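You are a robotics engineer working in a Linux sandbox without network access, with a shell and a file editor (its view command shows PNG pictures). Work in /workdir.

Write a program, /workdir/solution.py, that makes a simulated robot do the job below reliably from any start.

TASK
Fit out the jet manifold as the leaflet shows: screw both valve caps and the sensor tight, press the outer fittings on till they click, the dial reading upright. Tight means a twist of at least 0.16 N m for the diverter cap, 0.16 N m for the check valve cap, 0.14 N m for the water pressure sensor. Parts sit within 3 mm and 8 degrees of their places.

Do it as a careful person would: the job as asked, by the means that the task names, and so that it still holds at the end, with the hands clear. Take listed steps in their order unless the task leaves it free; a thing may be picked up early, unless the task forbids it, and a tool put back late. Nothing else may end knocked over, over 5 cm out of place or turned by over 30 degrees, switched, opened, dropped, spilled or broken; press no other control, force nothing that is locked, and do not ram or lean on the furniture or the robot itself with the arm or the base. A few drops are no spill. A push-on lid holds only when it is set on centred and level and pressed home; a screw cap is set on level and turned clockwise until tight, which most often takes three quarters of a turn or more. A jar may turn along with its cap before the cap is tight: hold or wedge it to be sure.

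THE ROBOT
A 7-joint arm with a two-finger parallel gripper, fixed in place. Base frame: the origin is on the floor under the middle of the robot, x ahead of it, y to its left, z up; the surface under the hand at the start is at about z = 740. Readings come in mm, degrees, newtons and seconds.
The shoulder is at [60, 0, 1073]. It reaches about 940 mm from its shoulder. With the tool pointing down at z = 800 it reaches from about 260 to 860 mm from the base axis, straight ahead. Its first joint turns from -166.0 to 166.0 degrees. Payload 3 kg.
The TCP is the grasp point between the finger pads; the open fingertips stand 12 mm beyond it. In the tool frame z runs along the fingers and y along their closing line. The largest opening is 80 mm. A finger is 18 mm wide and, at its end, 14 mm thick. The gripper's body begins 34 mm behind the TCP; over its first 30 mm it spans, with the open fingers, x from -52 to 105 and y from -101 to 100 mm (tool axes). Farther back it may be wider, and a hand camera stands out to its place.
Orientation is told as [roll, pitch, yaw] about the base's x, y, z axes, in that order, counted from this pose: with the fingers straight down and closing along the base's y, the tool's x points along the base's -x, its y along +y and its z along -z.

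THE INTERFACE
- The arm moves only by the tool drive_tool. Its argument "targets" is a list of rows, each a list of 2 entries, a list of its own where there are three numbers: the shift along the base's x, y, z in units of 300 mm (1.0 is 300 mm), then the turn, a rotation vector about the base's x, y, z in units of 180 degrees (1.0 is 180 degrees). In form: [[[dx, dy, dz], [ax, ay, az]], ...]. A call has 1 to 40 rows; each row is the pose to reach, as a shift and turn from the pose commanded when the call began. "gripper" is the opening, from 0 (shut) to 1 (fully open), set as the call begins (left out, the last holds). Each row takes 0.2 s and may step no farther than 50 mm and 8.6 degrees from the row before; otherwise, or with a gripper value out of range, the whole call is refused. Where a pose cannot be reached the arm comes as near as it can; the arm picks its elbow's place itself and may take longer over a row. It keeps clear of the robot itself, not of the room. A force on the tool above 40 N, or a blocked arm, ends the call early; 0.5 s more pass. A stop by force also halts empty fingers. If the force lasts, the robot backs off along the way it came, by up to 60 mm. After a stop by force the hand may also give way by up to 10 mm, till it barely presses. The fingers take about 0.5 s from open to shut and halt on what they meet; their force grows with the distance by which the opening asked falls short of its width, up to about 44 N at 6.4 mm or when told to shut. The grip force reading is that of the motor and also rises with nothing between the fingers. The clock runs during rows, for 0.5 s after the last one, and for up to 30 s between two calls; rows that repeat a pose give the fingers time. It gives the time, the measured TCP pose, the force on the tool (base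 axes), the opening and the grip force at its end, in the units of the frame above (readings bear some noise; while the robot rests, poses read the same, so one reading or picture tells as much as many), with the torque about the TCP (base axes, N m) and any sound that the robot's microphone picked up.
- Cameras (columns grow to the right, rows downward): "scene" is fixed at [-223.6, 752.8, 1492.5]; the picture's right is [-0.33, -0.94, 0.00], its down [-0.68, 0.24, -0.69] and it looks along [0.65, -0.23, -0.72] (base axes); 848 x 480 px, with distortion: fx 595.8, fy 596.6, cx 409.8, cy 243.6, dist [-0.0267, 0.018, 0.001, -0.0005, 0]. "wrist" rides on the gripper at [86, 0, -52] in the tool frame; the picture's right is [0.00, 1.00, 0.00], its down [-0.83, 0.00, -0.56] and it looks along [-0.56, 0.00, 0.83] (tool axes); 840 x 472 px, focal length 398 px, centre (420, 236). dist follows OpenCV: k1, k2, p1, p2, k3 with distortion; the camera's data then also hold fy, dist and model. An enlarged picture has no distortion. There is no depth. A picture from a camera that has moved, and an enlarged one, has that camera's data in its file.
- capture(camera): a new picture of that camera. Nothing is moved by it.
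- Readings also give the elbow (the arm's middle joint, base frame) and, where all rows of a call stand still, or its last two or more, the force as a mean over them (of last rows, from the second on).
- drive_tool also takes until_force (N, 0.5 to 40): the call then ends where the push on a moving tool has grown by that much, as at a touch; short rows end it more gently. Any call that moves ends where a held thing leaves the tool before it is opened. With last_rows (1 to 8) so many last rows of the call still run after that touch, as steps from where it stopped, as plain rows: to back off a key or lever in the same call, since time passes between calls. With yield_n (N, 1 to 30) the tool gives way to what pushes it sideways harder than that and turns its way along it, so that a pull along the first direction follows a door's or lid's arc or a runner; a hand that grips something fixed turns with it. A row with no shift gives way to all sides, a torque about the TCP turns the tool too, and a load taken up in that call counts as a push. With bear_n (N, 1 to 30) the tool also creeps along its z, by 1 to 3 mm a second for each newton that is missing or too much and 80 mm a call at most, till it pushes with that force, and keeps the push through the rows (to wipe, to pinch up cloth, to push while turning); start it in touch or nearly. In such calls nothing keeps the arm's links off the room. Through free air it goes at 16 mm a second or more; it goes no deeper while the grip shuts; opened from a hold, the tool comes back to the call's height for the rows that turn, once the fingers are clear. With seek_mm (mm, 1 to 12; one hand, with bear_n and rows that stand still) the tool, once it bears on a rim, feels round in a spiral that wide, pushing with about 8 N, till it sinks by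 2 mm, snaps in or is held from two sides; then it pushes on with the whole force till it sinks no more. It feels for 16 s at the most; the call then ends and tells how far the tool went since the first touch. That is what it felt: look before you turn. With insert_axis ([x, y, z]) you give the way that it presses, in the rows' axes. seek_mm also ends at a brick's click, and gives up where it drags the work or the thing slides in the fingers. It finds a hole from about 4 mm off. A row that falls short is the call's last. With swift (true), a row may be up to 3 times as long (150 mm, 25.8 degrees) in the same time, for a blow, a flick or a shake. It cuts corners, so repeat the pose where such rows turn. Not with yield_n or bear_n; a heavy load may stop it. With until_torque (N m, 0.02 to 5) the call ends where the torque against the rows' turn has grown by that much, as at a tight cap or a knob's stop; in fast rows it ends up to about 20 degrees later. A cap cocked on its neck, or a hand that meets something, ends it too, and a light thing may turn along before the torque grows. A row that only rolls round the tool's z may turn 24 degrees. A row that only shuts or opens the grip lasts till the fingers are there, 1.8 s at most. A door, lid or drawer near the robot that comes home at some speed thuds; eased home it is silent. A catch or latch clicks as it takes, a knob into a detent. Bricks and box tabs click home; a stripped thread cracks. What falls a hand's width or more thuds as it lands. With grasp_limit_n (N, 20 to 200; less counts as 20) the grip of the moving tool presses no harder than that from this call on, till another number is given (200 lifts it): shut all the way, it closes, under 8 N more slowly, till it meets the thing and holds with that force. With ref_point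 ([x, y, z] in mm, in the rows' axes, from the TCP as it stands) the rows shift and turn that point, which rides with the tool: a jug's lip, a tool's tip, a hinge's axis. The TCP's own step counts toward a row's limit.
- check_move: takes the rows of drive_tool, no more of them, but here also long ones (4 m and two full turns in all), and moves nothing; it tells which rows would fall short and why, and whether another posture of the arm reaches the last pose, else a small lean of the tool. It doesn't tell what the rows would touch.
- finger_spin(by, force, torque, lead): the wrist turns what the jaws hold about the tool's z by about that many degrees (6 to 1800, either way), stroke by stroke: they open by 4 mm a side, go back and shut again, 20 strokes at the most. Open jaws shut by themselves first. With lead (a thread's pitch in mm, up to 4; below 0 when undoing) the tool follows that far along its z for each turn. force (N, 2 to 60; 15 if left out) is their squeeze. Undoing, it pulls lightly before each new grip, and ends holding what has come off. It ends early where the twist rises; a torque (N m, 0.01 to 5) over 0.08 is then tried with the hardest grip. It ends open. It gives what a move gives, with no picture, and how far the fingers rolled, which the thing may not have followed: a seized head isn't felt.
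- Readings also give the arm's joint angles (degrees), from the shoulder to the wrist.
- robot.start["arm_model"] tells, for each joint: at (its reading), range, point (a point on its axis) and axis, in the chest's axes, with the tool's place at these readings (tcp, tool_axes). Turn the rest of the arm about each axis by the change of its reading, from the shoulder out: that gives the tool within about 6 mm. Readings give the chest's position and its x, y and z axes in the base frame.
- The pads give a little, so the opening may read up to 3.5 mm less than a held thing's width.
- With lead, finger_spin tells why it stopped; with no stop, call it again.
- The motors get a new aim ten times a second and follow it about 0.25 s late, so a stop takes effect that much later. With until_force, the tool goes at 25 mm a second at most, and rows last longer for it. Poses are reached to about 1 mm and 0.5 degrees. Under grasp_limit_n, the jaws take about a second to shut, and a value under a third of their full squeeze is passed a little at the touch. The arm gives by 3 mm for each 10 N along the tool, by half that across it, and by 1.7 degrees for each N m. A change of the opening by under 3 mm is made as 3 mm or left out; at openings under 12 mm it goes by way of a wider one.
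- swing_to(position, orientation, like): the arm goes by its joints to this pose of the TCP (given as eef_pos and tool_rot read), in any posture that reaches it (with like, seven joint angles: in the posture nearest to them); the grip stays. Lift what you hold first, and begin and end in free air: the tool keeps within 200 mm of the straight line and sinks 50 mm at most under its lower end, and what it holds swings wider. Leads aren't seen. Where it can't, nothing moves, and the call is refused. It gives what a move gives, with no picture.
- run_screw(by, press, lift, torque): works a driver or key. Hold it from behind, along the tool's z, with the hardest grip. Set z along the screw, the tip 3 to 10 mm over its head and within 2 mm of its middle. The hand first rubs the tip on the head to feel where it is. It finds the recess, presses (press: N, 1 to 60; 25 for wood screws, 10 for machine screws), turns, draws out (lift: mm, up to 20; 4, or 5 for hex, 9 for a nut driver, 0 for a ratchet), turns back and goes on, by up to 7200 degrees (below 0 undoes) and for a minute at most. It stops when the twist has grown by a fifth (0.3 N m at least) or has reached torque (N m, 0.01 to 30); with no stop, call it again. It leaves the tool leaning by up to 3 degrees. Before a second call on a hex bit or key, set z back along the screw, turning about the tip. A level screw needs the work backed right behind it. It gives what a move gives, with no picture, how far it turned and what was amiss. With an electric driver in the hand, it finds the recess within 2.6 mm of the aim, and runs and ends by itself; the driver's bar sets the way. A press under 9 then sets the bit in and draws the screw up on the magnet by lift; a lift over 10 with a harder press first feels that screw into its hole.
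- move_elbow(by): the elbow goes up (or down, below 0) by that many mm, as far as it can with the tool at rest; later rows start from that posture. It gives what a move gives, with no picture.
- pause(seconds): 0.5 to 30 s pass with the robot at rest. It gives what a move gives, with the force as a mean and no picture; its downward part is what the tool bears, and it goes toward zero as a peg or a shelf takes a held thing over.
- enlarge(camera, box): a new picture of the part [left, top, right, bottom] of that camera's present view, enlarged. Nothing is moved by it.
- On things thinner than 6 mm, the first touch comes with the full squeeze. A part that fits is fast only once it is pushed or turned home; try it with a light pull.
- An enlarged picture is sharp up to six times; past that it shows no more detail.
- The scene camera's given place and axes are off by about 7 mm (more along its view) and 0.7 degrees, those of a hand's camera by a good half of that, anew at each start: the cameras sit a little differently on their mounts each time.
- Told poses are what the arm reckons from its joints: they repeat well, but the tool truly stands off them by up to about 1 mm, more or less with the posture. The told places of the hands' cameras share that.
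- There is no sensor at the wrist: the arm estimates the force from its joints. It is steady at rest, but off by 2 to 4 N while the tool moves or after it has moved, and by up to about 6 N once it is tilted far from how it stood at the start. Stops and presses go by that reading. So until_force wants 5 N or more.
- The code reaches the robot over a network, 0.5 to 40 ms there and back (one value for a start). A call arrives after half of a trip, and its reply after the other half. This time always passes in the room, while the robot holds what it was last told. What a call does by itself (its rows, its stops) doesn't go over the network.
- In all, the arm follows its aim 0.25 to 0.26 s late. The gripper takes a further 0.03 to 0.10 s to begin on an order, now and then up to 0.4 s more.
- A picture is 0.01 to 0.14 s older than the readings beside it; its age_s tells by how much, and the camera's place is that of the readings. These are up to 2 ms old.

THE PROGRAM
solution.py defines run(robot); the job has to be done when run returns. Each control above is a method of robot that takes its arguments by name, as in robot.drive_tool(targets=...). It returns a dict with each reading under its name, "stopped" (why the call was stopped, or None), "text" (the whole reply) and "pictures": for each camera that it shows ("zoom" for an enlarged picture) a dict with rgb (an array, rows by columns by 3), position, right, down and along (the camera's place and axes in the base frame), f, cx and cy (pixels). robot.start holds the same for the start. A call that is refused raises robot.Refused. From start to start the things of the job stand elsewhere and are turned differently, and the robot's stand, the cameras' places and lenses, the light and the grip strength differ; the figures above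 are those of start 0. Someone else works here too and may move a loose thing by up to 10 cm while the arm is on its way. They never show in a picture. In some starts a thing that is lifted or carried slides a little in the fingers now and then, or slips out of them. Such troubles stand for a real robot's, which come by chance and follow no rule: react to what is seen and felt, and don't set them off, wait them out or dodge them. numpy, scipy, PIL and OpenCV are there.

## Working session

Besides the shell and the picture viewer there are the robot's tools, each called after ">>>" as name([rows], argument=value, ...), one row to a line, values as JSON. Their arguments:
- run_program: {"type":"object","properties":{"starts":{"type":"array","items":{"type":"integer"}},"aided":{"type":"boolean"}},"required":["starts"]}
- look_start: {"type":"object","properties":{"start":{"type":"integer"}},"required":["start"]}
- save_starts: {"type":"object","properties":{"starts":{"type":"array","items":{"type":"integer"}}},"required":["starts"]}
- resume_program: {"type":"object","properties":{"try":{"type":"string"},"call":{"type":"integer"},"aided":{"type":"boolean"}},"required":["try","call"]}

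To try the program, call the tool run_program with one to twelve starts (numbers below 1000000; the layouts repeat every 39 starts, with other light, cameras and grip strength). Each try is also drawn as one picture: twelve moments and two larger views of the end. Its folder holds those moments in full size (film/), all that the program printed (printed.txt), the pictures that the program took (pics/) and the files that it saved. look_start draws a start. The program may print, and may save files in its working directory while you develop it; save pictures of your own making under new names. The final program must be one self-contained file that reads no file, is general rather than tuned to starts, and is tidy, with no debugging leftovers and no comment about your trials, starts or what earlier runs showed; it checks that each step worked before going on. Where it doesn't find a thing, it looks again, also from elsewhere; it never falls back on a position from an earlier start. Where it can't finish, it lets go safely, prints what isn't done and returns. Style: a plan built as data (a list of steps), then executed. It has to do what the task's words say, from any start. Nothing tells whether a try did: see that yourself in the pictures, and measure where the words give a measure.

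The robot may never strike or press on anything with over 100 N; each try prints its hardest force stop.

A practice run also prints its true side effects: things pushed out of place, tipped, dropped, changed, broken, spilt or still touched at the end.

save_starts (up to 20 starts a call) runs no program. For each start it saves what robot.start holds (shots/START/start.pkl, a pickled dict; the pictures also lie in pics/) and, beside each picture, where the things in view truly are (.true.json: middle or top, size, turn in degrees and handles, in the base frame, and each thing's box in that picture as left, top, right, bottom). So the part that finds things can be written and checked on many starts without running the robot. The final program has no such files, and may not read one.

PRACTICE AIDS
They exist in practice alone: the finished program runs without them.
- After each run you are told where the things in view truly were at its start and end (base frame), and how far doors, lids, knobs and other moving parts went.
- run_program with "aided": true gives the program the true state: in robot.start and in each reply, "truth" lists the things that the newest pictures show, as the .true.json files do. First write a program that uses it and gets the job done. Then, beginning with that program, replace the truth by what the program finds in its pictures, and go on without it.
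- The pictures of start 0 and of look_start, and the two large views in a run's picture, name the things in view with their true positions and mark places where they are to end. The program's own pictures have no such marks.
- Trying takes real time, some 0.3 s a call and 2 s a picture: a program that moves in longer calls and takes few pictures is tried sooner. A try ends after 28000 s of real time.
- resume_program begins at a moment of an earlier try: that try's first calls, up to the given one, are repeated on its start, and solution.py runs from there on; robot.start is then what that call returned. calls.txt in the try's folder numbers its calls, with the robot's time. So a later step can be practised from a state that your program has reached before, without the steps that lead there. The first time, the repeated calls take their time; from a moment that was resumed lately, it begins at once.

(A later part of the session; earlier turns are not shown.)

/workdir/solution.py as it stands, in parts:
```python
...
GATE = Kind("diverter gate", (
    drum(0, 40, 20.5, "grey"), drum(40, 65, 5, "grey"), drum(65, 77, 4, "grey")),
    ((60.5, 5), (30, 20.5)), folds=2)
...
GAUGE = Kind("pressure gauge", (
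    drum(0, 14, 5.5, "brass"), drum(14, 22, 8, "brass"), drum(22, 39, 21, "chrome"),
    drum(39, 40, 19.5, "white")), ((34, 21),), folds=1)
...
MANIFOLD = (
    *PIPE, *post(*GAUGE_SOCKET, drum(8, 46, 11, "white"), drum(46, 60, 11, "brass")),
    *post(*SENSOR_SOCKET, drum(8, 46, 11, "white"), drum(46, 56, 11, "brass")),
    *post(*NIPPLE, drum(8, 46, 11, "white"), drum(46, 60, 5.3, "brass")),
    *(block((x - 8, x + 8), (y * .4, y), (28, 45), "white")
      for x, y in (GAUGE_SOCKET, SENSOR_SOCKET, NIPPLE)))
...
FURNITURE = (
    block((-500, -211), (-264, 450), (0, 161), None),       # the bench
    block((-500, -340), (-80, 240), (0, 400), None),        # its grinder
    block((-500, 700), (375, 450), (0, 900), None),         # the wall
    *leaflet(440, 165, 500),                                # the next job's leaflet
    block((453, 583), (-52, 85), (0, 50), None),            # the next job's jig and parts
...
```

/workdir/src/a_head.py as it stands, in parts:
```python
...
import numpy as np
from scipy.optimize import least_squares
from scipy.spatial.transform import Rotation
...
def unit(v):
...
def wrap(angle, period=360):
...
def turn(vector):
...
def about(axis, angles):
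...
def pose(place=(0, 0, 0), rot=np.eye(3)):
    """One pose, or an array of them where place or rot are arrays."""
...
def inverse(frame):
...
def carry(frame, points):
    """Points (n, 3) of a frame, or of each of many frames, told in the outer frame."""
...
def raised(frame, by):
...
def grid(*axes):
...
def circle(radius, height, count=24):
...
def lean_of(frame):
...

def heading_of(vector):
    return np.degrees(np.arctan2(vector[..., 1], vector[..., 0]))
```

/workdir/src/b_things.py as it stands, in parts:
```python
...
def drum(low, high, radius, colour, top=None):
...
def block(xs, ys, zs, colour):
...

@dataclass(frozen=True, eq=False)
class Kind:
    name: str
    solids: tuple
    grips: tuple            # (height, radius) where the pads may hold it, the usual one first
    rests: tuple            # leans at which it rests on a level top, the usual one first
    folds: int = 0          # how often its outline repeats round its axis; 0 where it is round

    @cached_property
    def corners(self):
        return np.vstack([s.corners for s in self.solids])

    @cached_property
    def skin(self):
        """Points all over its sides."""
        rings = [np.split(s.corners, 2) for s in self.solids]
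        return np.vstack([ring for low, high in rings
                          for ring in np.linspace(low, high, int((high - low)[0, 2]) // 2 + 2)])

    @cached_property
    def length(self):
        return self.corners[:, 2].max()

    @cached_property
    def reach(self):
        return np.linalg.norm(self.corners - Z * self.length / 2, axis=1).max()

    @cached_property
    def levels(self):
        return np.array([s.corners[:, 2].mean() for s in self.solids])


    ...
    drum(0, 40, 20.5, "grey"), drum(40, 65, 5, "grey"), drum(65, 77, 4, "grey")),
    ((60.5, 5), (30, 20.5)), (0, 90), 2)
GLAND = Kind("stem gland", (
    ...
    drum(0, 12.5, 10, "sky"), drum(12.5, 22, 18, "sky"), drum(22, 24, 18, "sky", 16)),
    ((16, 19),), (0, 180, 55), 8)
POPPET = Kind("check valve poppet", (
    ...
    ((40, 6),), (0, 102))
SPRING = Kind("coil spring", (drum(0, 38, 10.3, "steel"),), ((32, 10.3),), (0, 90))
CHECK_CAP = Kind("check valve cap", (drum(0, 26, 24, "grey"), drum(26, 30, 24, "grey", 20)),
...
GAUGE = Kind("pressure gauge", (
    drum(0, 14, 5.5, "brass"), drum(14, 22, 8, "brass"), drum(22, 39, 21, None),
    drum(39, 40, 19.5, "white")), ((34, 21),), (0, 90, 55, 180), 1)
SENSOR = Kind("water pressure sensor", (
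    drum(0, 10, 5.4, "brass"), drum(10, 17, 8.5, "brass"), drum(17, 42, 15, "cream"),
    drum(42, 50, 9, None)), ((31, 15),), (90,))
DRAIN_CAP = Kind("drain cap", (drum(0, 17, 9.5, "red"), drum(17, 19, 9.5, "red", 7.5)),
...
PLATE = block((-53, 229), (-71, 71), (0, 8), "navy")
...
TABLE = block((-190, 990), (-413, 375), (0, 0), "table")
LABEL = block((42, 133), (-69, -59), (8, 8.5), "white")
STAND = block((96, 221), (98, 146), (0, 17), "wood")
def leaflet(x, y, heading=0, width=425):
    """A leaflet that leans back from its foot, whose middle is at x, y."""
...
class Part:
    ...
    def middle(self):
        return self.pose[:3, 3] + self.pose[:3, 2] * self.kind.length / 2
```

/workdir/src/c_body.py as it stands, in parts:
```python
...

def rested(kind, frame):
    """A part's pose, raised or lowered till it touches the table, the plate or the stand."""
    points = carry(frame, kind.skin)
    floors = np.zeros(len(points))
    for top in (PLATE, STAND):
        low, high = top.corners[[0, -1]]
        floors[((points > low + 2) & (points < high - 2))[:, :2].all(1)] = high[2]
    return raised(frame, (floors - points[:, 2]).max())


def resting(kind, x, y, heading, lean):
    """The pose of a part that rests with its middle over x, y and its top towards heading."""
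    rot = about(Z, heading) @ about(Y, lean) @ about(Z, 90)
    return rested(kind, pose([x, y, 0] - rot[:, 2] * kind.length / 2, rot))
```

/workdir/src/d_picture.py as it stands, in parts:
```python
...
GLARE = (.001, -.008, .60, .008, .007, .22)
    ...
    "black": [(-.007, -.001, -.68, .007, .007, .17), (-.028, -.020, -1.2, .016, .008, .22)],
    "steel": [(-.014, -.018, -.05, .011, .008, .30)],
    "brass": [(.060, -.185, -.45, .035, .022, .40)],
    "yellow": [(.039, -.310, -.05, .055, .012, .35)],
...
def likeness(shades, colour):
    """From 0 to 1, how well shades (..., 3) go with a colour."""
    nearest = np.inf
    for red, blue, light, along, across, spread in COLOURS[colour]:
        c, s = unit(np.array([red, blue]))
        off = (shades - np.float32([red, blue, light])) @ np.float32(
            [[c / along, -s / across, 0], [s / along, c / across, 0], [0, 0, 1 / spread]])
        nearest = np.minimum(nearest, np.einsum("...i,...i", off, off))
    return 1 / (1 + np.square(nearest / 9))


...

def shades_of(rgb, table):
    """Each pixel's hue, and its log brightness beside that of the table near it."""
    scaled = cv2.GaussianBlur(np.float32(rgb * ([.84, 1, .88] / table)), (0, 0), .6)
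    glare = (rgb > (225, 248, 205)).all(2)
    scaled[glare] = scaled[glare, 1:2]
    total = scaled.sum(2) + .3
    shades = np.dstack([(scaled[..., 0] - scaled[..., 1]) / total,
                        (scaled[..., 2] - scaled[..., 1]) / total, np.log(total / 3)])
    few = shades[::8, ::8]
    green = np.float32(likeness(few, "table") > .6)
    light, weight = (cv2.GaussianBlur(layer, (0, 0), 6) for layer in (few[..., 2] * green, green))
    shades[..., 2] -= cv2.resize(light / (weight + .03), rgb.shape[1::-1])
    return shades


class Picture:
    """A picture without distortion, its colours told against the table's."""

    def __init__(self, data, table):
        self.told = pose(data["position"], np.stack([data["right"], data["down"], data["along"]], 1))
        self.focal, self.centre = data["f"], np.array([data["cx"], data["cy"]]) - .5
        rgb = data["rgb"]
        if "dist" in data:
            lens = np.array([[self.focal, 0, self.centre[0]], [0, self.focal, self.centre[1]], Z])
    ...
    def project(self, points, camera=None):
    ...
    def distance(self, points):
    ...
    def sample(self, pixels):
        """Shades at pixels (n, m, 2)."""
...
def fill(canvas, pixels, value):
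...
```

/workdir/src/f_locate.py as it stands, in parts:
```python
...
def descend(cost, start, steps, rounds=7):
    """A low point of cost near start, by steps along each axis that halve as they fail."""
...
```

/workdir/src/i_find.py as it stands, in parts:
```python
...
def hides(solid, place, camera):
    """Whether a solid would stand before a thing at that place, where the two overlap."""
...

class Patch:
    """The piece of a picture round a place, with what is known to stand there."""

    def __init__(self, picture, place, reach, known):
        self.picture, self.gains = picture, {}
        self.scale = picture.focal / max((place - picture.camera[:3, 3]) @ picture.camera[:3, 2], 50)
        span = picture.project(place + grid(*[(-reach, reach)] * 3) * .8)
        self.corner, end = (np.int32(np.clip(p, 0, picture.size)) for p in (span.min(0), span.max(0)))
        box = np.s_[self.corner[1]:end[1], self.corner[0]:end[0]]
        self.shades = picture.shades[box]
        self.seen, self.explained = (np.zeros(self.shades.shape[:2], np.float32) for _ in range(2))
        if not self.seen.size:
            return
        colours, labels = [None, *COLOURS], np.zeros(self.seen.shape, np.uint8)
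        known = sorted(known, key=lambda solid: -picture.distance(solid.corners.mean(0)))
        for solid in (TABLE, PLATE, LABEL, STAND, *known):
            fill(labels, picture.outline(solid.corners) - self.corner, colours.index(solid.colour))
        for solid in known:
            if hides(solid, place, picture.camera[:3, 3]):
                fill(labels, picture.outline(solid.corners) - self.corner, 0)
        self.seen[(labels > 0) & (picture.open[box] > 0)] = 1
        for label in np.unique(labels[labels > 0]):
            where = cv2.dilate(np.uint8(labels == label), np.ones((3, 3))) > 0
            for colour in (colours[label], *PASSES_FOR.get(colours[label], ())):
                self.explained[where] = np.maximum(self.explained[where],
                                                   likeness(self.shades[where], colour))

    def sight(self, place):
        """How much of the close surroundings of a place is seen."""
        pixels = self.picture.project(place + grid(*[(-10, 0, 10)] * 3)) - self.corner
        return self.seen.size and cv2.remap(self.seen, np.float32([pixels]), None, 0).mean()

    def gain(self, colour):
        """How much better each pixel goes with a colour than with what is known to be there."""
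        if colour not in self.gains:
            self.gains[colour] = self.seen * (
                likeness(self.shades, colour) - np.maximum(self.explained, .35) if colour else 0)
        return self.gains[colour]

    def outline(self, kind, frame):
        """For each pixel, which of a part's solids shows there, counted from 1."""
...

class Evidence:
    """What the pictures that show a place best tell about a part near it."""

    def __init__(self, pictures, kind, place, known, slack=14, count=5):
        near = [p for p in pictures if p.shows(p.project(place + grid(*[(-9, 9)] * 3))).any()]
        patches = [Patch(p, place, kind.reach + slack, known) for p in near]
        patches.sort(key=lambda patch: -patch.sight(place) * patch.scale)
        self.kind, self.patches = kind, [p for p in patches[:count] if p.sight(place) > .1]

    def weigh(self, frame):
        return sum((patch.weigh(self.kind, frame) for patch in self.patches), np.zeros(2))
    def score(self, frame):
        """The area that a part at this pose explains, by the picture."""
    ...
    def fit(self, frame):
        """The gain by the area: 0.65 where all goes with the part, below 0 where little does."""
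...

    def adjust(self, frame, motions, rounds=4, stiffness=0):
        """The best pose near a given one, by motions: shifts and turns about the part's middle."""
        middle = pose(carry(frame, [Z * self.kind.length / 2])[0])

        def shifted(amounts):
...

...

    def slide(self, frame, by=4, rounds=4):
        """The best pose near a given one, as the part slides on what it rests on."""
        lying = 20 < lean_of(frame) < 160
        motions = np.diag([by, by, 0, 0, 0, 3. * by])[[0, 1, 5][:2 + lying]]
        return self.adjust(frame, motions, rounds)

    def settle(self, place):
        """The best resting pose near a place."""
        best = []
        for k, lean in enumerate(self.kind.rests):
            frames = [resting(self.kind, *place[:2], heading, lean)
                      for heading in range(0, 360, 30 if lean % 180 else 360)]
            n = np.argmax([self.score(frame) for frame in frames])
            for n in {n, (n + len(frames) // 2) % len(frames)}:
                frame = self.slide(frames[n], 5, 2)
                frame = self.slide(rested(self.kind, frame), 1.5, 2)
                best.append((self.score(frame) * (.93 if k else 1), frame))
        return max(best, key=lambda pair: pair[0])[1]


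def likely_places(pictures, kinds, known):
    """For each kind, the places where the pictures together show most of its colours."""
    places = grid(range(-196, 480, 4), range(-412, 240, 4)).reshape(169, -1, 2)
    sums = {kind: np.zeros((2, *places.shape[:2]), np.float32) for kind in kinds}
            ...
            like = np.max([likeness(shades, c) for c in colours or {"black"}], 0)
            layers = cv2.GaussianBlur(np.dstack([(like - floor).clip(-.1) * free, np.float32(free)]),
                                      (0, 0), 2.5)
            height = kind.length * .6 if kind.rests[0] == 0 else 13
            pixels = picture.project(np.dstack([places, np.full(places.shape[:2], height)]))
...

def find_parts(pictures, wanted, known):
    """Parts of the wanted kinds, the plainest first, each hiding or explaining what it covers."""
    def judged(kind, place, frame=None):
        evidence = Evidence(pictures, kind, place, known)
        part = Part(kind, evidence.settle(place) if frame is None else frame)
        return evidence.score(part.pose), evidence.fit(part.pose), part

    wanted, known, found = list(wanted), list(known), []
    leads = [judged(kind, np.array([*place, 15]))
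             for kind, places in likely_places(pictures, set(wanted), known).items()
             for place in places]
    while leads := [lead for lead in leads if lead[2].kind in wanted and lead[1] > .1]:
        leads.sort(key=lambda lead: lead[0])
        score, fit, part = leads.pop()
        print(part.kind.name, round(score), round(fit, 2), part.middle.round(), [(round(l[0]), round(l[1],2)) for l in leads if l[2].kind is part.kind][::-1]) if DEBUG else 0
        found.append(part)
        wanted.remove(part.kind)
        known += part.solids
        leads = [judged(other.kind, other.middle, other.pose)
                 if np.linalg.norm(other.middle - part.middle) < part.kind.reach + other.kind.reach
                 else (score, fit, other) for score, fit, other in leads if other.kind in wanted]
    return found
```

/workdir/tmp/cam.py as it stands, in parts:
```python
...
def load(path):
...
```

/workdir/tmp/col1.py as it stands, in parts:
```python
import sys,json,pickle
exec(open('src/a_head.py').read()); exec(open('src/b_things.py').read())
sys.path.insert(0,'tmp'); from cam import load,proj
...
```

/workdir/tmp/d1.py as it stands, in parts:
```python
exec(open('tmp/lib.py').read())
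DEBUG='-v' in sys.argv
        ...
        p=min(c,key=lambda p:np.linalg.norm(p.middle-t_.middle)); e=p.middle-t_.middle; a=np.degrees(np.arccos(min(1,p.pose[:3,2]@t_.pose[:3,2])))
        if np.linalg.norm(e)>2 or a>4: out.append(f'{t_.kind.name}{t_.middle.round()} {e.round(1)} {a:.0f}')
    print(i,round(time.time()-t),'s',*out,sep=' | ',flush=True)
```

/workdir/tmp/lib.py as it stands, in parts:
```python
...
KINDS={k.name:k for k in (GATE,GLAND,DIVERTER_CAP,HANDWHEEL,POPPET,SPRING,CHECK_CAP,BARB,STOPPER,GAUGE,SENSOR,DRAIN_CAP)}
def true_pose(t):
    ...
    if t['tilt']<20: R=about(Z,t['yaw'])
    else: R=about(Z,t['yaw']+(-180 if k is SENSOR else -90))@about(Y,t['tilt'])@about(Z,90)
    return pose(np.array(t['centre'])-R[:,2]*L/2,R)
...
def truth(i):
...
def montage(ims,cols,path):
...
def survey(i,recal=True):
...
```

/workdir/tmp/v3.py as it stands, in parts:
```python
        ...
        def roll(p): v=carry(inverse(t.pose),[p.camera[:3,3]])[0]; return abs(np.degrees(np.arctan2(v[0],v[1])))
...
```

View /workdir/tmp/a.png

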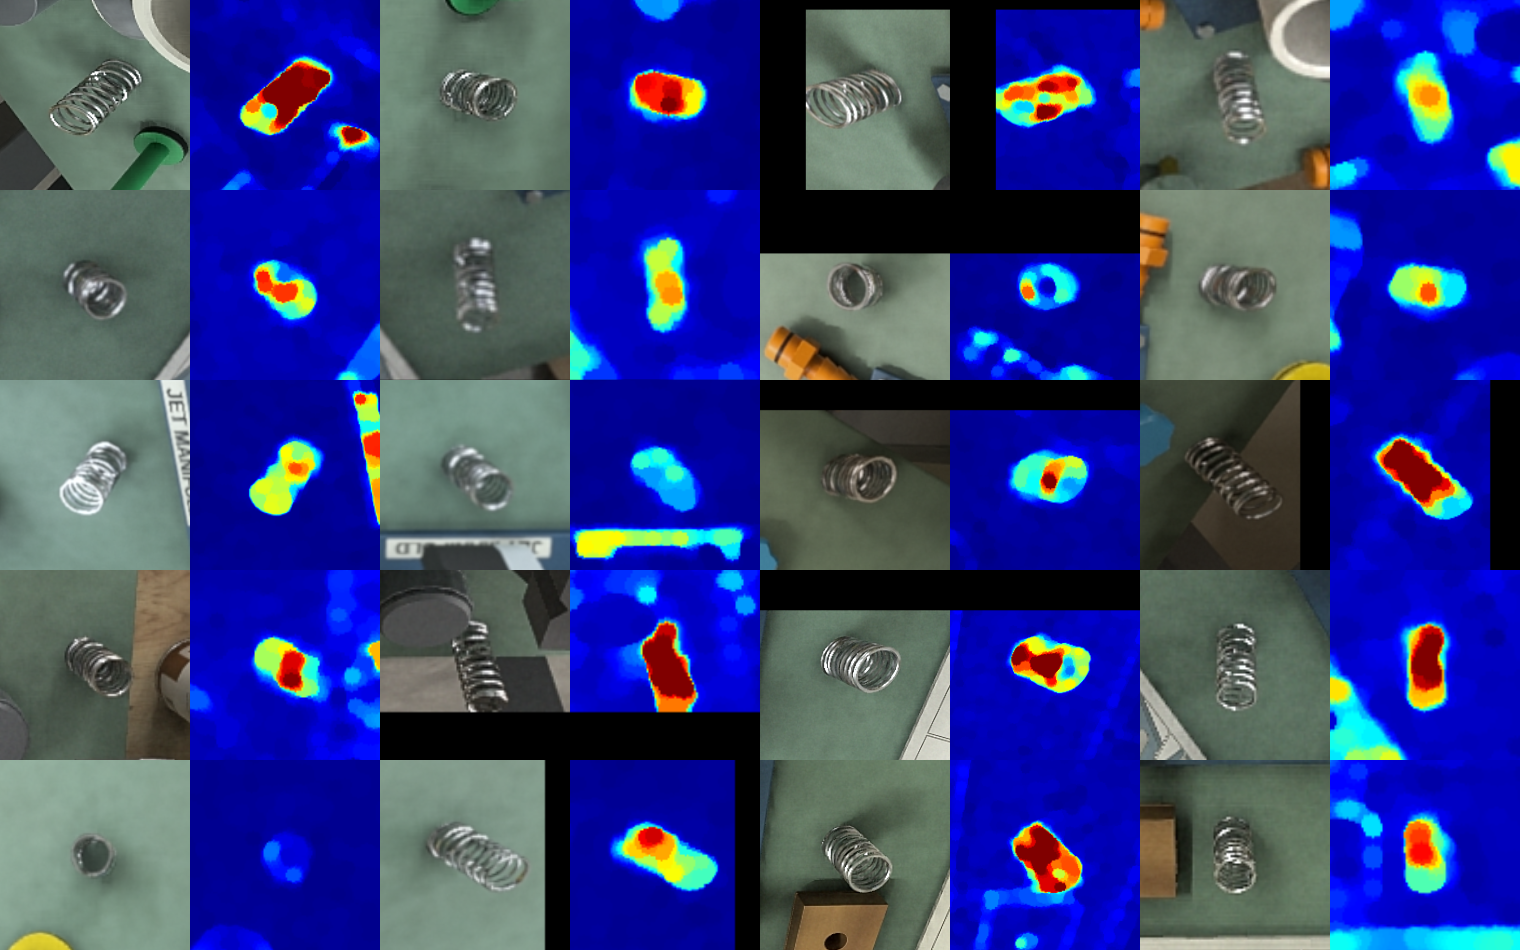

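```bash
cd /workdir && python3 - <<'E'
s=open('src/d_picture.py').read()
s=s.replace('''    "steel": [(-.014, -.018, -.05, .011, .008, .30)],
''','''    "chrome": [(-.008, -.006, .10, .008, .008, .30), GLARE],
    "wire": [(-.025, -.025, -.20, .030, .022, .90)],
''')
s=s.replace('''    """From 0 to 1, how well shades (..., 3) go with a colour."""''','''    """From 0 to 1, how well shades go with a colour; wire also has to look finely striped."""''')
s=s.replace("off = (shades - np.float32([red, blue, light]))","off = (shades[..., :3] - np.float32([red, blue, light]))")
s=s.replace("    return 1 / (1 + np.square(nearest / 9))","    striped = np.clip(shades[..., 3] / .14 - .5, 0, 1) if colour == \"wire\" else 1\n    return striped / (1 + np.square(nearest / 9))")
a=s.index('def shades_of'); b=s.index('class Picture')
s=s[:a]+'''def shades_of(rgb, table):
    """Each pixel's hue, its log brightness beside that of the table near it, and its stripes."""
    scaled = cv2.GaussianBlur(np.float32(rgb * ([.84, 1, .88] / table)), (0, 0), .6)
    glare = (rgb > (225, 248, 205)).all(2)
    scaled[glare] = scaled[glare, 1:2]
    total = scaled.sum(2) + .3
    light, disc = np.log(total / 3), cv2.getStructuringElement(cv2.MORPH_ELLIPSE, (9, 9))
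    stripes = sum(cv2.morphologyEx(light, way, disc) for way in (cv2.MORPH_TOPHAT, cv2.MORPH_BLACKHAT))
    for way in (cv2.MORPH_CLOSE, cv2.MORPH_OPEN):
        stripes = cv2.morphologyEx(stripes, way, disc)
    shades = np.dstack([(scaled[..., 0] - scaled[..., 1]) / total,
                        (scaled[..., 2] - scaled[..., 1]) / total, light, stripes])
    green = np.float32(likeness(shades[::8, ::8], "table") > .6)
    near, weight = (cv2.GaussianBlur(layer, (0, 0), 6) for layer in (light[::8, ::8] * green, green))
    shades[..., 2] -= cv2.resize(near / (weight + .03), rgb.shape[1::-1])
    return shades


'''+s[b:]
open('src/d_picture.py','w').write(s)
s=open('src/b_things.py').read()
s=s.replace('10.3, "steel"','10.3, "wire"').replace('drum(22, 39, 21, None)','drum(22, 39, 21, "chrome")')
s=s.replace('''    @cached_property
    def levels(self):
        return np.array([s.corners[:, 2].mean() for s in self.solids])
''','''    @cached_property
    def levels(self):
        return np.array([s.corners[:, 2].mean() for s in self.solids])

    @cached_property
    def heart(self):
        """The point on its axis that is the middle of its bulk."""
        bulks = [np.prod(np.ptp(s.corners, axis=0)) for s in self.solids]
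        return Z * np.average(self.levels, weights=bulks)

    def radius(self, heights):
        """How thick it is at these heights."""
        radii = np.full(np.shape(heights), -1.)
        for (low, _, start), (high, _, end) in (s.corners[[0, -24]] for s in self.solids):
            radii = np.maximum(radii, np.interp(heights, (start, end), (low, high), -1, -1))
        return radii
''')
s=s.replace("np.linalg.norm(self.corners - Z * self.length / 2, axis=1).max()","np.linalg.norm(self.corners - self.heart, axis=1).max()")
s=s.replace("        return self.pose[:3, 3] + self.pose[:3, 2] * self.kind.length / 2","        return carry(self.pose, [self.kind.heart])[0]")
s=s.replace('((31, 15),), (90,))','((31, 15),), (90, 0))').replace('LABEL = block((42, 133), (-69, -59), (8, 8.5), "white")','LABEL = block((42, 133), (-69, -59), (8, 8.5), None)')
open('src/b_things.py','w').write(s)
s=open('src/c_body.py').read()
a=s.index('def rested')
s=s[:a]+'''def rested(kind, frame):
    """A part's pose, raised or lowered till it touches the table, the plate or the stand."""
    points = carry(frame, kind.skin)
    floors = np.zeros(len(points))
    in_hole = (np.hypot(*kind.skin.T[:2]) < 6) & (lean_of(frame) < 20)
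    for top, borne in ((PLATE, True), (STAND, ~in_hole)):
        low, high = top.corners[[0, -1]]
        floors[((points > low + 2) & (points < high - 2))[:, :2].all(1) & borne] = high[2]
    return raised(frame, (floors - points[:, 2]).max())


def resting(kind, x, y, heading, lean):
    """The pose of a part that rests with its middle over x, y and its top towards heading."""
    rot = about(Z, heading) @ about(Y, lean) @ about(Z, 90)
    return rested(kind, pose([x, y, 0] - rot @ kind.heart, rot))
'''
open('src/c_body.py','w').write(s)
s=open('src/i_find.py').read()
s=s.replace('''            self.gains[colour] = self.seen * (
                likeness(self.shades, colour) - np.maximum(self.explained, .35) if colour else 0)
''','''            rival = .35 if colour == "wire" else np.maximum(self.explained, .35)
            gain = self.seen * (likeness(self.shades, colour) - rival if colour else 0)
            self.gains[colour] = gain.clip(0) if colour == "chrome" else gain
''')
s=s.replace("carry(frame, [Z * self.kind.length / 2])[0]","carry(frame, [self.kind.heart])[0]")
a=s.index('    def settle'); b=s.index('def likely_places')
s=s[:a]+'''    def settle(self, place):
        """The best resting pose near a place; unusual rests are tried where the usual fits ill."""
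        best = []
        for lean in self.kind.rests:
            middle = place
            for by in (5, 2):
                frames = [resting(self.kind, *middle[:2], heading, lean)
                          for heading in range(0, 360, 20 if lean % 180 else 360)]
                frame = self.slide(max(frames, key=self.score), by, 2)
                middle = Part(self.kind, frame).middle
            best.append((self.score(frame) * (.93 if best else 1), frame))
            if self.fit(frame) > .45:
                break
        return max(best, key=lambda pair: pair[0])[1]


'''+s[b:]
s=s.replace('''            layers = cv2.GaussianBlur(np.dstack([(like - floor).clip(-.1) * free, np.float32(free)]),
                                      (0, 0), 2.5)''','''            gain = (like - floor * (kind is not SPRING)).clip(-.1) * free
            layers = cv2.GaussianBlur(np.dstack([gain, np.float32(free)]), (0, 0), 2.5)''')
s=s.replace("height = kind.length * .6 if kind.rests[0] == 0 else 13","height = kind.heart[2] if kind.rests[0] == 0 else 13")
open('src/i_find.py','w').write(s)
s=open('tmp/lib.py').read()
s=s.replace("else: R=about(Z,t['yaw']+(-180 if k is SENSOR else -90))@about(Y,t['tilt'])@about(Z,90)","else: R=about(Z,t['yaw']+(-180 if k is SENSOR else -90))@about(Y,t['tilt'])@about(Z,90)")
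open('tmp/lib.py','w').write(s)
E
(python3 tmp/d1.py 0 5 11 20 1 3 9 > tmp/o1.txt 2>&1 & python3 tmp/d1.py 16 25 28 35 8 24 38 > tmp/o2.txt 2>&1; wait); cat tmp/o1.txt tmp/o2.txt
```

```text
0 | 11 | s | coil spring[-86. 112.  19.] [ 2.1 -0.5  0.1] 0 | pressure gauge[284. 173.  29.] [ 2.1 -0.5  0.1] 0
5 | 12 | s
11 | 11 | s | hose barb[363.  20.  11.] [1.4 1.4 0.8] 1 | pressure gauge[118. 129.  32.] [0.6 2.3 0.1] 0
20 | 10 | s
1 | 13 | s | blanking stopper[ 153. -158.   12.] [-0.   3.2  0.3] 0 | pressure gauge[278. 107.  29.] [1.3 2.6 0.1] 0 | water pressure sensor[357.  16.  15.] [1.4 2.1 0.1] 0
3 | 12 | s | check valve poppet[-141.   90.   15.] [-1.7  1.8  0.1] 0 | blanking stopper[384.   9.  12.] [-0.5  3.4  0.3] 179
9 | 12 | s | blanking stopper[126. -87.  12.] [-0.9  0.8 -0. ] 5
16 | 11 | s
25 | 11 | s | hose barb[164. -83.  12.] [-0.  -0.4 -0.1] 5 | blanking stopper[252.  -2.  12.] [-1.1  2.   0.2] 174
28 | 11 | s | diverter cap[362.  -6.   8.] [ 0.8  2.4 -0. ] 0 | blanking stopper[ -81. -270.   12.] [-0.1  2.1  0.2] 2 | pressure gauge[ 71. 105.  21.] [-17.5   3.5  -0. ] 177
35 | 10 | s | diverter gate[-128.  -49.   22.] [-1.5 -1.3 -0.1] 0 | hose barb[-181.   31.   12.] [-1.8 -1.3 -0. ] 2 | blanking stopper[446. -54.  13.] [-2.3  0.7 -0.4] 2 | pressure gauge[-148.  126.   30.] [ 520.  -466.3   -0.6] 0 | drain cap[272.  84.  11.] [-1.  -1.5 -1.1] 0
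8 | 11 | s
24 | 11 | s
38 | 12 | s | diverter gate[-123.  -98.   21.] [-2.   0.   0.5] 0 | water pressure sensor[148. -84.  15.] [ 0.2 -5.8 -0. ] 92
```

```bash
cd /workdir && python3 - <<'E'
s=open('src/i_find.py').read()
s=s.replace('''class Patch:''','''def contour(kind, eye):
    """Points on the edges of a part that show from eye, and points a little farther along them."""
    pairs = []
    for (low, _, start), (high, _, end) in (s.corners[[0, -24]] for s in kind.solids if s.colour):
        for ring in (circle(low, start, int(2.5 * low)), circle(high, end, int(2.5 * high))):
            pairs.append((ring, ring + np.cross(Z, ring) / 50))
        line = np.linspace([low, 0, start], [high, 0, end], int(end - start) // 2 + 2)
        aside = np.degrees(np.arccos(min(low / np.hypot(*eye[:2]), 1)))
        for rot in about(Z, heading_of(eye) + np.array([-aside, aside])):
            pairs.append((line[1:-1] @ rot.T, line[2:] @ rot.T))
    points, nexts = map(np.vstack, zip(*pairs))
    rays = points[:, None] + unit(eye - points)[:, None] * np.arange(1.5, 60, 1.5)[:, None]
    shows = (np.hypot(rays[..., 0], rays[..., 1]) > kind.radius(rays[..., 2]) - .1).all(1)
    return points[shows], nexts[shows]


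class Patch:''')
s=s.replace('''    def sight(self, place):
        """How much of the close surroundings of a place is seen."""
        pixels = self.picture.project(place + grid(*[(-10, 0, 10)] * 3)) - self.corner
        return self.seen.size and cv2.remap(self.seen, np.float32([pixels]), None, 0).mean()
''','''    def sees(self, points):
        pixels = np.float32([self.picture.project(points) - self.corner])
        return cv2.remap(self.bare, pixels, None, cv2.INTER_NEAREST)[0] > 0

    def sight(self, place):
        """How much of the close surroundings of a place is seen."""
        return self.seen.size and self.sees(place + grid(*[(-10, 0, 10)] * 3)).mean()
''')
s=s.replace('''        for solid in known:
            if hides(solid, place, picture.camera[:3, 3]):
                fill(labels, picture.outline(solid.corners) - self.corner, 0)
        self.seen[(labels > 0) & (picture.open[box] > 0)] = 1
''','''        self.bare = picture.open[box].copy()
        for solid in known:
            if hides(solid, place, picture.camera[:3, 3]):
                fill(self.bare, picture.outline(solid.corners) - self.corner, 0)
        self.seen[(labels > 0) & (self.bare > 0)] = 1
''')
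s=s.replace('''

class Evidence:''','''
    def edges(self, kind, frame, reach):
        """For points on a part's edges: how far off (mm) an edge is seen within about reach, how
        plainly, and how that would change as the part shifts, or turns about its middle."""
        eye = carry(inverse(frame), self.picture.camera[None, :3, 3])[0]
        points, nexts = (carry(frame, some) for some in contour(kind, eye))
        pixels = self.picture.project(points)
        across = unit(self.picture.project(nexts) - pixels)[:, ::-1] * (1, -1)
        steps = np.arange(-2 * reach * self.scale - 2, 2 * reach * self.scale + 2.1, .5)
        shades = self.picture.sample(pixels[:, None] + across[:, None] * steps[:, None])[..., :3]
        change = np.linalg.norm((shades[:, 4:] - shades[:, :-4]) / (.025, .025, .25), axis=2)
        peak = change >= np.maximum(np.roll(change, 1, 1), np.roll(change, -1, 1))
        offs = steps[2:-2] / self.scale
        plain = peak * change / (change + .7) * np.exp(-np.square(offs / reach) / 2)
        pull = np.stack([((self.picture.project(points + way) - pixels) * across).sum(1)
                         for way in np.eye(3)], 1) / self.scale
        arms = np.radians(points - carry(frame, [kind.heart]))
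        return np.c_[offs[plain.argmax(1)], plain.max(1), pull, np.cross(arms, pull)][self.sees(points)]


class Evidence:''')
s=s.replace('''    def settle(self''','''    def trace(self, frame, motions):
        """The pose near a given one that fits the edges seen, and how plainly they are seen.
        Each of the motions is as much as is to be expected of its sort."""
        amounts, now, plain = np.zeros(len(motions)), frame, np.zeros(1)
        for reach in (3, 2, 1.4, 1, .7, .7) if self.patches else ():
            edges = np.vstack([patch.edges(self.kind, now, reach) for patch in self.patches])
            offs, plain, slope = edges[:, 0], edges[:, 1], edges[:, 2:] @ motions.T
            offs = offs + slope @ amounts
            for _ in range(4):
                weights = plain ** 2 / (1 + np.square((offs - slope @ amounts) / reach * 2)) ** 2
                amounts = np.linalg.solve(slope.T * weights @ slope + np.eye(len(motions)),
                                          slope.T * weights @ offs)
            now = self.shifted(frame, amounts @ motions)
        return now, plain.sum() / (len(plain) + 5)

    def settle(self''')
a=s.index('    def adjust'); b=s.index('    def slide')
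s=s[:a]+'''    def shifted(self, frame, motion):
        """A pose after a motion: a shift, and a turn about the part's middle."""
        middle = pose(carry(frame, [self.kind.heart])[0])
        return middle @ pose(motion[:3], turn(motion[3:])) @ inverse(middle) @ frame

    def adjust(self, frame, motions, rounds=4):
        """The pose near a given one that fits the colours seen."""
        amounts, _ = descend(lambda amounts: -self.score(self.shifted(frame, amounts @ motions)),
                             np.zeros(len(motions)), np.ones(len(motions)), rounds)
        return self.shifted(frame, amounts @ motions)

'''+s[b:]
open('src/i_find.py','w').write(s)
E
cat > tmp/d2.py <<'E'
exec(open('tmp/lib.py').read())
leaf=pickle.load(open('tmp/leaf.pkl','rb')); rng=np.random.default_rng(1); R={}
for i in map(int,sys.argv[1:]):
    P,d=survey(i,False)
    T=[Part(KINDS[t['name']],inverse(d['frame'])@true_pose(t)) for t in truth(i) if t['name'] in KINDS]
    for t in T:
        known=[*MANIFOLD,*FURNITURE,*leaflet(*leaf[i]),*[s for o in T if o is not t for s in o.solids]]
        ev=Evidence(P,t.kind,t.middle,known); lying=lean_of(t.pose)>20
        a=ev.slide(ev.shifted(t.pose,np.r_[rng.normal(0,2,2),0,0,0,rng.normal(0,8)]),2,3)
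        M=np.diag([3,3,.3,3,3,8.])[[0,1,2,3,4,5] if lying else [0,1,2]]
        b,q=ev.trace(a,M); row=[*(Part(t.kind,a).middle-t.middle)[:2],*(Part(t.kind,b).middle-t.middle),np.degrees(np.arccos(min(1,b[:3,2]@t.pose[:3,2]))),q,ev.fit(b)]
        if lying:
            f=ev.slide(rested(t.kind,ev.shifted(t.pose,np.r_[0,0,0,0,0,180])),3,3); f,qf=ev.trace(f,M); row+=[q-qf,ev.score(b)/max(ev.score(f),1)]
        else: row+=[0,0]
        R.setdefault(t.kind.name,[]).append(row)
for k,v in R.items():
    v=np.array(v); print(f'{k:22}','col',np.hypot(*v.T[:2]).round(1),'edge',np.hypot(*v.T[2:4]).round(1),'z',v[:,4].mean().round(1),'ang',v[:,5].max().round(1),'q',v[:,6].min().round(2),v[:,6].max().round(2),'fit',v[:,7].min().round(2),*((v[:,8].round(2),v[:,9].round(2)) if v[:,9].any() else ()))
E
(python3 tmp/d2.py 0 5 11 20 1 3 9 > tmp/o1.txt 2>&1 & python3 tmp/d2.py 16 25 28 35 8 24 38 > tmp/o2.txt 2>&1; wait); cat tmp/o1.txt tmp/o2.txt
```

```text
diverter gate          col [1.2 0.7 0.8 0.6 1.3 0.9 1.6] edge [1.4 0.5 0.5 0.3 0.9 0.7 0.9] z 0.0 ang 0.0 q 0.37 0.45 fit 0.4
stem gland             col [0.4 1.3 0.9 1.7 1.2 1.3 1. ] edge [1.  1.7 0.2 1.2 0.9 1.4 1.4] z 0.1 ang 0.0 q 0.43 0.53 fit 0.24
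check valve poppet     col [0.5 0.3 0.3 1.2 1.2 2.1 0.8] edge [0.8 0.7 0.5 0.9 1.9 1.2 0.6] z 0.0 ang 0.0 q 0.47 0.6 fit 0.34
coil spring            col [1.6 0.6 1.  0.7 1.  0.4 1.3] edge [1.6 0.8 0.7 1.  1.1 0.5 1.3] z 0.0 ang 0.0 q 0.46 0.59 fit 0.48
diverter cap           col [0.9 0.4 0.6 0.9 2.1 1.2 1.2] edge [0.9 1.1 0.4 0.6 1.5 0.7 1. ] z 0.1 ang 0.0 q 0.39 0.56 fit 0.27
valve handwheel        col [0.3 0.7 1.5 0.6 1.8 0.1 0.6] edge [0.1 0.8 1.6 0.8 1.7 0.2 0.9] z 0.0 ang 0.0 q 0.35 0.42 fit 0.37
check valve cap        col [1.1 0.6 0.8 0.3 1.7 0.3 1.1] edge [1.2 0.9 0.9 0.4 1.3 0.4 0.8] z -0.0 ang 0.0 q 0.38 0.45 fit 0.44
hose barb              col [1.  1.  1.3 0.5 0.5 0.4 2.2 0.6 0.3 0.4 0.9 0.3 1.4 1.2 1.2 1.7 0.2 0.5 0.3 1.4 0.4] edge [1.1 1.1 1.4 1.  0.8 0.7 2.2 0.3 0.4 0.5 1.  0.2 1.6 0.6 1.6 1.5 0.7 0.7 0.5 1.2 0.2] z 0.1 ang 1.4 q 0.45 0.59 fit 0.31 [0.13 0.17 0.22 0.22 0.19 0.21 0.25 0.2  0.21 0.27 0.21 0.2  0.19 0.15 0.18 0.15 0.22 0.21 0.17 0.22 0.19] [1.31 1.35 1.46 1.42 1.48 1.51 1.26 1.32 1.34 1.52 1.37 1.3  1.43 1.28 1.25 1.28 1.46 1.36 1.35 1.38 1.37]
blanking stopper       col [0.8 2.2 1.1 0.9 2.9 1.7 1.4] edge [0.2 1.3 1.3 1.  1.8 0.9 1.3] z -0.0 ang 2.5 q 0.33 0.53 fit 0.26 [ 0.05  0.12  0.06  0.07 -0.04 -0.01  0.16] [1.01 1.14 1.08 1.1  0.99 1.03 1.09]
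pressure gauge         col [1.6 1.1 2.  0.9 2.8 1.3 0.7] edge [1.7 1.2 1.7 1.2 2.1 1.2 0.8] z 0.1 ang 0.0 q 0.37 0.49 fit 0.29
water pressure sensor  col [0.9 0.8 0.1 1.6 2.6 0.7 0.3] edge [0.5 0.5 0.4 1.2 1.9 1.3 0.5] z 0.0 ang 1.8 q 0.42 0.58 fit 0.36 [0.14 0.13 0.09 0.17 0.09 0.03 0.04] [1.73 1.56 1.56 1.64 1.86 1.68 1.32]
drain cap              col [1.3 0.9 0.3 0.6 1.3 0.9 1.2] edge [0.9 0.3 0.5 0.4 1.6 0.8 1.1] z -0.0 ang 0.0 q 0.46 0.62 fit 0.28
diverter gate          col [0.3 0.9 0.4 1.7 0.3 1.6 1.6] edge [0.3 0.7 1.1 1.3 0.5 0.4 0.7] z 0.0 ang 0.0 q 0.34 0.43 fit 0.29
stem gland             col [0.6 0.8 0.9 1.6 0.8 0.3 0.5] edge [1.  1.1 0.3 1.2 1.4 0.4 1.2] z 0.0 ang 0.0 q 0.4 0.49 fit 0.4
check valve poppet     col [0.5 1.8 0.3 1.6 0.5 0.4 0.8] edge [0.9 1.3 0.3 1.4 0.6 0.5 0.8] z 0.0 ang 0.0 q 0.51 0.57 fit 0.23
coil spring            col [0.8 0.5 0.6 0.9 1.  0.9 0.9] edge [0.7 0.5 0.8 1.3 1.  0.5 1.5] z 0.0 ang 0.0 q 0.48 0.64 fit 0.48
diverter cap           col [1.2 1.4 2.1 1.  1.3 1.  0.3] edge [0.7 0.5 1.5 0.7 0.3 0.6 0.1] z -0.0 ang 0.0 q 0.46 0.61 fit 0.39
valve handwheel        col [0.7 0.7 0.7 1.6 1.3 2.1 0.6] edge [1.3 0.8 0.5 2.1 1.2 2.2 0.7] z 0.0 ang 0.0 q 0.34 0.45 fit 0.25
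check valve cap        col [1.1 0.4 1.1 1.5 0.8 0.8 1.5] edge [0.5 0.4 1.3 1.2 0.8 0.5 1.2] z -0.0 ang 0.0 q 0.36 0.45 fit 0.45
hose barb              col [0.8 0.5 0.8 0.6 1.  0.7 1.4 1.4 1.3 2.2 2.  1.5 0.7 1.1 0.8 1.3 0.7 1.1 0.9 0.2 0.8] edge [0.9 0.7 0.8 0.4 1.5 0.7 1.3 1.5 1.5 2.2 1.3 1.4 0.7 1.  0.9 1.1 0.9 1.2 1.  0.9 0.6] z 0.1 ang 2.0 q 0.45 0.57 fit 0.31 [0.21 0.16 0.19 0.17 0.19 0.14 0.2  0.2  0.23 0.18 0.16 0.21 0.19 0.16 0.16 0.24 0.21 0.22 0.21 0.17 0.16] [1.32 1.3  1.46 1.25 1.33 1.28 1.35 1.33 1.43 1.26 1.32 1.34 1.51 1.36 1.37 1.79 1.39 1.41 1.32 1.35 1.24]
blanking stopper       col [1.9 2.2 2.1 2.4 1.3 1.4 1.4] edge [1.4 1.4 0.6 2.2 1.  0.6 0.9] z 0.0 ang 4.2 q 0.31 0.51 fit 0.19 [0.01 0.06 0.03 0.09 0.1  0.09 0.03] [1.01 1.08 0.95 1.09 1.13 1.07 0.99]
pressure gauge         col [ 0.9  0.4 27.6  2.1  0.5  0.5  1.1] edge [ 0.4  0.2 27.8  1.7  0.3  0.6  0.4] z 0.1 ang 40.9 q 0.25 0.51 fit 0.11 [ 0.    0.   -0.25  0.    0.    0.    0.  ] [0.   0.   0.29 0.   0.   0.   0.  ]
water pressure sensor  col [1.2 0.6 0.7 1.4 1.2 0.6 6. ] edge [0.8 0.7 0.4 1.2 0.7 0.6 6.2] z 0.0 ang 3.2 q 0.23 0.55 fit 0.18 [ 0.14  0.09  0.16  0.12  0.12  0.17 -0.13] [1.59 1.42 1.46 1.9  1.56 1.45 0.5 ]
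drain cap              col [0.2 0.7 1.1 1.9 1.  0.5 0.9] edge [0.6 0.9 1.1 2.2 1.4 0.4 0.7] z -0.0 ang 0.0 q 0.54 0.66 fit 0.27
```

```bash
cd /workdir && python3 - <<'E'
s=open('src/i_find.py').read()
s=s.replace('''

def likely_places''','''
    def sharpen(self, frame):
        """A resting pose made exact by the edges, a lying part being tried either way round."""
        if not lies(frame):
            return self.trace(frame, np.diag([3, 3, .2, 0, 0, 0])[:3])
        other = self.slide(rested(self.kind, self.shifted(frame, np.r_[0, 0, 0, 0, 0, 180])), 3, 3)
        return max((self.trace(guess, np.diag([3, 3, .4, 2, 2, 8])) for guess in (frame, other)),
                   key=lambda found: found[1] + self.fit(found[0]) / 2)

    def spin(self, frame):
        """The pose turned round its axis as the part's mark shows, and how plainly it shows."""
        mark, period = self.kind.mark, 360 // self.kind.folds
        sums = np.zeros((2, 360))
        for patch in self.patches:
            rings = np.stack([circle(radius, height, 360) for height, radius, _ in mark.rings])
            eye = carry(inverse(frame), patch.picture.camera[None, :3, 3])[0]
            normals = Z if rings[0, 0, 2] > self.kind.length - 3 else unit(rings[0] * (1, 1, 0))
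            weights = np.maximum((unit(eye - rings[0]) * normals).sum(1) - .25, 0) * patch.scale
            weights *= patch.sees(carry(frame, rings[0]))
            shades = patch.picture.sample(patch.picture.project(carry(frame, rings)))
            sums += weights * [np.array(mark.rings)[:, 2] @ shades[..., mark.channel], np.ones(360)]
        total, weight = gaussian_filter1d(sums.reshape(2, -1, period).sum(1), mark.width, mode="wrap")
        profile = (total - weight * total.sum() / (weight.sum() + 1e-6)) / (weight + .1)
        return frame @ pose(rot=about(Z, profile.argmax() - mark.angle)), profile.max()


def likely_places''')
s=s.replace('''        lying = 20 < lean_of(frame) < 160
        motions = np.diag([by, by, 0, 0, 0, 3. * by])[[0, 1, 5][:2 + lying]]''','''        motions = np.diag([by, by, 0, 0, 0, 3. * by])[[0, 1, 5] if lies(frame) else [0, 1]]''')
a=s.index('def find_parts')
s=s[:a]+'''def find_parts(pictures, wanted, known):
    """Parts of the wanted kinds, the plainest first, each hiding or explaining what it covers."""
    def judged(kind, place, frame=None):
        evidence = Evidence(pictures, kind, place, known)
        part = Part(kind, evidence.settle(place) if frame is None else frame)
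        return evidence.score(part.pose), evidence, part

    wanted, known, found = list(wanted), list(known), []
    leads = [judged(kind, np.array([*place, 15]))
             for kind, places in likely_places(pictures, set(wanted), known).items()
             for place in places]
    while leads := [lead for lead in leads if lead[2].kind in wanted and lead[0] > 20]:
        leads.sort(key=lambda lead: lead[0])
        _, evidence, part = leads.pop()
        part.pose, plain = evidence.sharpen(part.pose)
        print(part.kind.name, round(_), round(evidence.fit(part.pose), 2), round(plain, 2), part.middle.round()) if DEBUG else 0
        if plain < .27 or evidence.fit(part.pose) < .1:
            continue
        if part.kind.mark:
            part.pose, _ = evidence.spin(part.pose)
        found.append(part)
        wanted.remove(part.kind)
        known += part.solids
        leads = [judged(other.kind, other.middle, other.pose)
                 if np.linalg.norm(other.middle - part.middle) < part.kind.reach + other.kind.reach
                 else (score, view, other) for score, view, other in leads if other.kind in wanted]
    return found
'''
open('src/i_find.py','w').write(s)
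s=open('src/a_head.py').read()
s=s.replace('''def heading_of''','''def lies(frame):
    return 20 < lean_of(frame) < 160


def heading_of''').replace("from scipy.optimize","from scipy.ndimage import gaussian_filter1d\nfrom scipy.optimize")
open('src/a_head.py','w').write(s)
s=open('src/b_things.py').read()
s=s.replace('''@dataclass(frozen=True, eq=False)''','''# What shows how a part is turned: rings on it (height, radius, weight) along which a channel of
# the shades peaks at that angle, about so many degrees wide.
Mark = namedtuple("Mark", "rings channel angle width")


@dataclass(frozen=True, eq=False)''')
s=s.replace('''0 where it is round
''','''0 where it is round
    mark: Mark = None
''')
s=s.replace('(0, 90), 2)','(0, 90), 2,\n    Mark(((20, 20.5, -1), (26, 20.5, -1), (4, 20.5, 1), (37, 20.5, 1)), 2, 90, 18))')
s=s.replace('(0, 180, 55), 8)','(0, 180, 55), 8,\n    Mark(((22, 17.5, 1), (22, 18.3, 1)), 1, 22.5, 5))')
s=s.replace('(0, 90, 55, 180), 1)','(0, 90, 55, 180), 1,\n    Mark(tuple((40, radius, 1) for radius in range(5, 15)), 0, 225, 3))')
open('src/b_things.py','w').write(s)
s=open('tmp/d1.py').read()
s=s.replace("        if np.linalg.norm(e)>2 or a>4","        if p.kind.mark: out.append('%d'%wrap(heading_of(p.pose[:3,0])-heading_of(t_.pose[:3,0]),360/p.kind.folds))\n        if np.linalg.norm(e)>2.5 or a>4")
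open('tmp/d1.py','w').write(s)
E
(python3 tmp/d1.py 0 5 11 20 1 3 9 > tmp/o1.txt 2>&1 & python3 tmp/d1.py 16 25 28 35 8 24 38 > tmp/o2.txt 2>&1; wait); cat tmp/o1.txt tmp/o2.txt
```

```text
0 | 13 | s | -15 | 0 | 0
5 | 13 | s | -15 | 0 | 0
11 | 13 | s | -21 | 0 | 1
20 | 12 | s | -13 | 0 | 0
1 | 14 | s | 89 | 0 | blanking stopper[ 153. -158.   12.] [-0.   4.2  0.3] 178 | -1
3 | 14 | s | 38 | 0 | 0
9 | 13 | s | -17 | 0 | blanking stopper[126. -87.  12.] [-0.8  0.1  0. ] 4 | -2
16 | 13 | s | -15 | -1 | blanking stopper[375. -39.  12.] [0.7 1.3 0.3] 4 | -3
25 | 13 | s | 2 | 0 | 0
28 | 13 | s | -20 | 0 | 0 | pressure gauge[ 71. 105.  21.] [-18.5   3.1   0.2] 180
35 | 12 | s | -4 | 0 | -2
8 | 13 | s | -23 | 0 | 0
24 | 13 | s | -13 | 0 | 3
38 | 12 | s | -17 | 0 | 0 | water pressure sensor[148. -84.  15.] [ 0.2 -5.7  0.2] 90
```

```bash
cd /workdir && cat > tmp/v5.py <<'E'
exec(open('tmp/lib.py').read())
ims=[]
for a in sys.argv[1:]:
    i,name=a.split(':'); i=int(i)
    P,d=survey(i,False)
    t=[Part(KINDS[t['name']],inverse(d['frame'])@true_pose(t)) for t in truth(i) if name in t['name'] and t['name'] in KINDS][0]
    c=sorted([p for p in P if p.shows(p.project(t.middle+grid(*[(-9,9)]*3))).all()],key=lambda p:p.distance(t.middle))[:4]
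    for p in (c*4)[:4]:
        q=p.project(t.middle); r=int(45*p.focal/((t.middle-p.camera[:3,3])@p.camera[:3,2])); k=95/r
        A=np.array([[k,0,95-k*q[0]],[0,k,95-k*q[1]]]); im=cv2.warpAffine(p.rgb,A,(190,190),flags=cv2.INTER_CUBIC)
        im=np.uint8(255*(im/255.)**.7)
        pts=[[0,20.5,20],[0,-20.5,20]] if t.kind is GATE else [[0,0,0]]
        for w in carry(t.pose,pts):
            if t.kind is not GATE or (p.camera[:3,3]-w)[:2]@(w-t.middle)[:2]>-1500: cv2.circle(im,tuple(np.int32((p.project(w)-q)*k+95)),3,(255,0,0),-1)
        ims.append(im)
montage(ims,8,'tmp/a.png')
E
python3 tmp/v5.py 0:gate 5:gate 1:gate 3:gate 25:gate 8:gate 28:gauge 38:sensor
```

```text
(no output)
```

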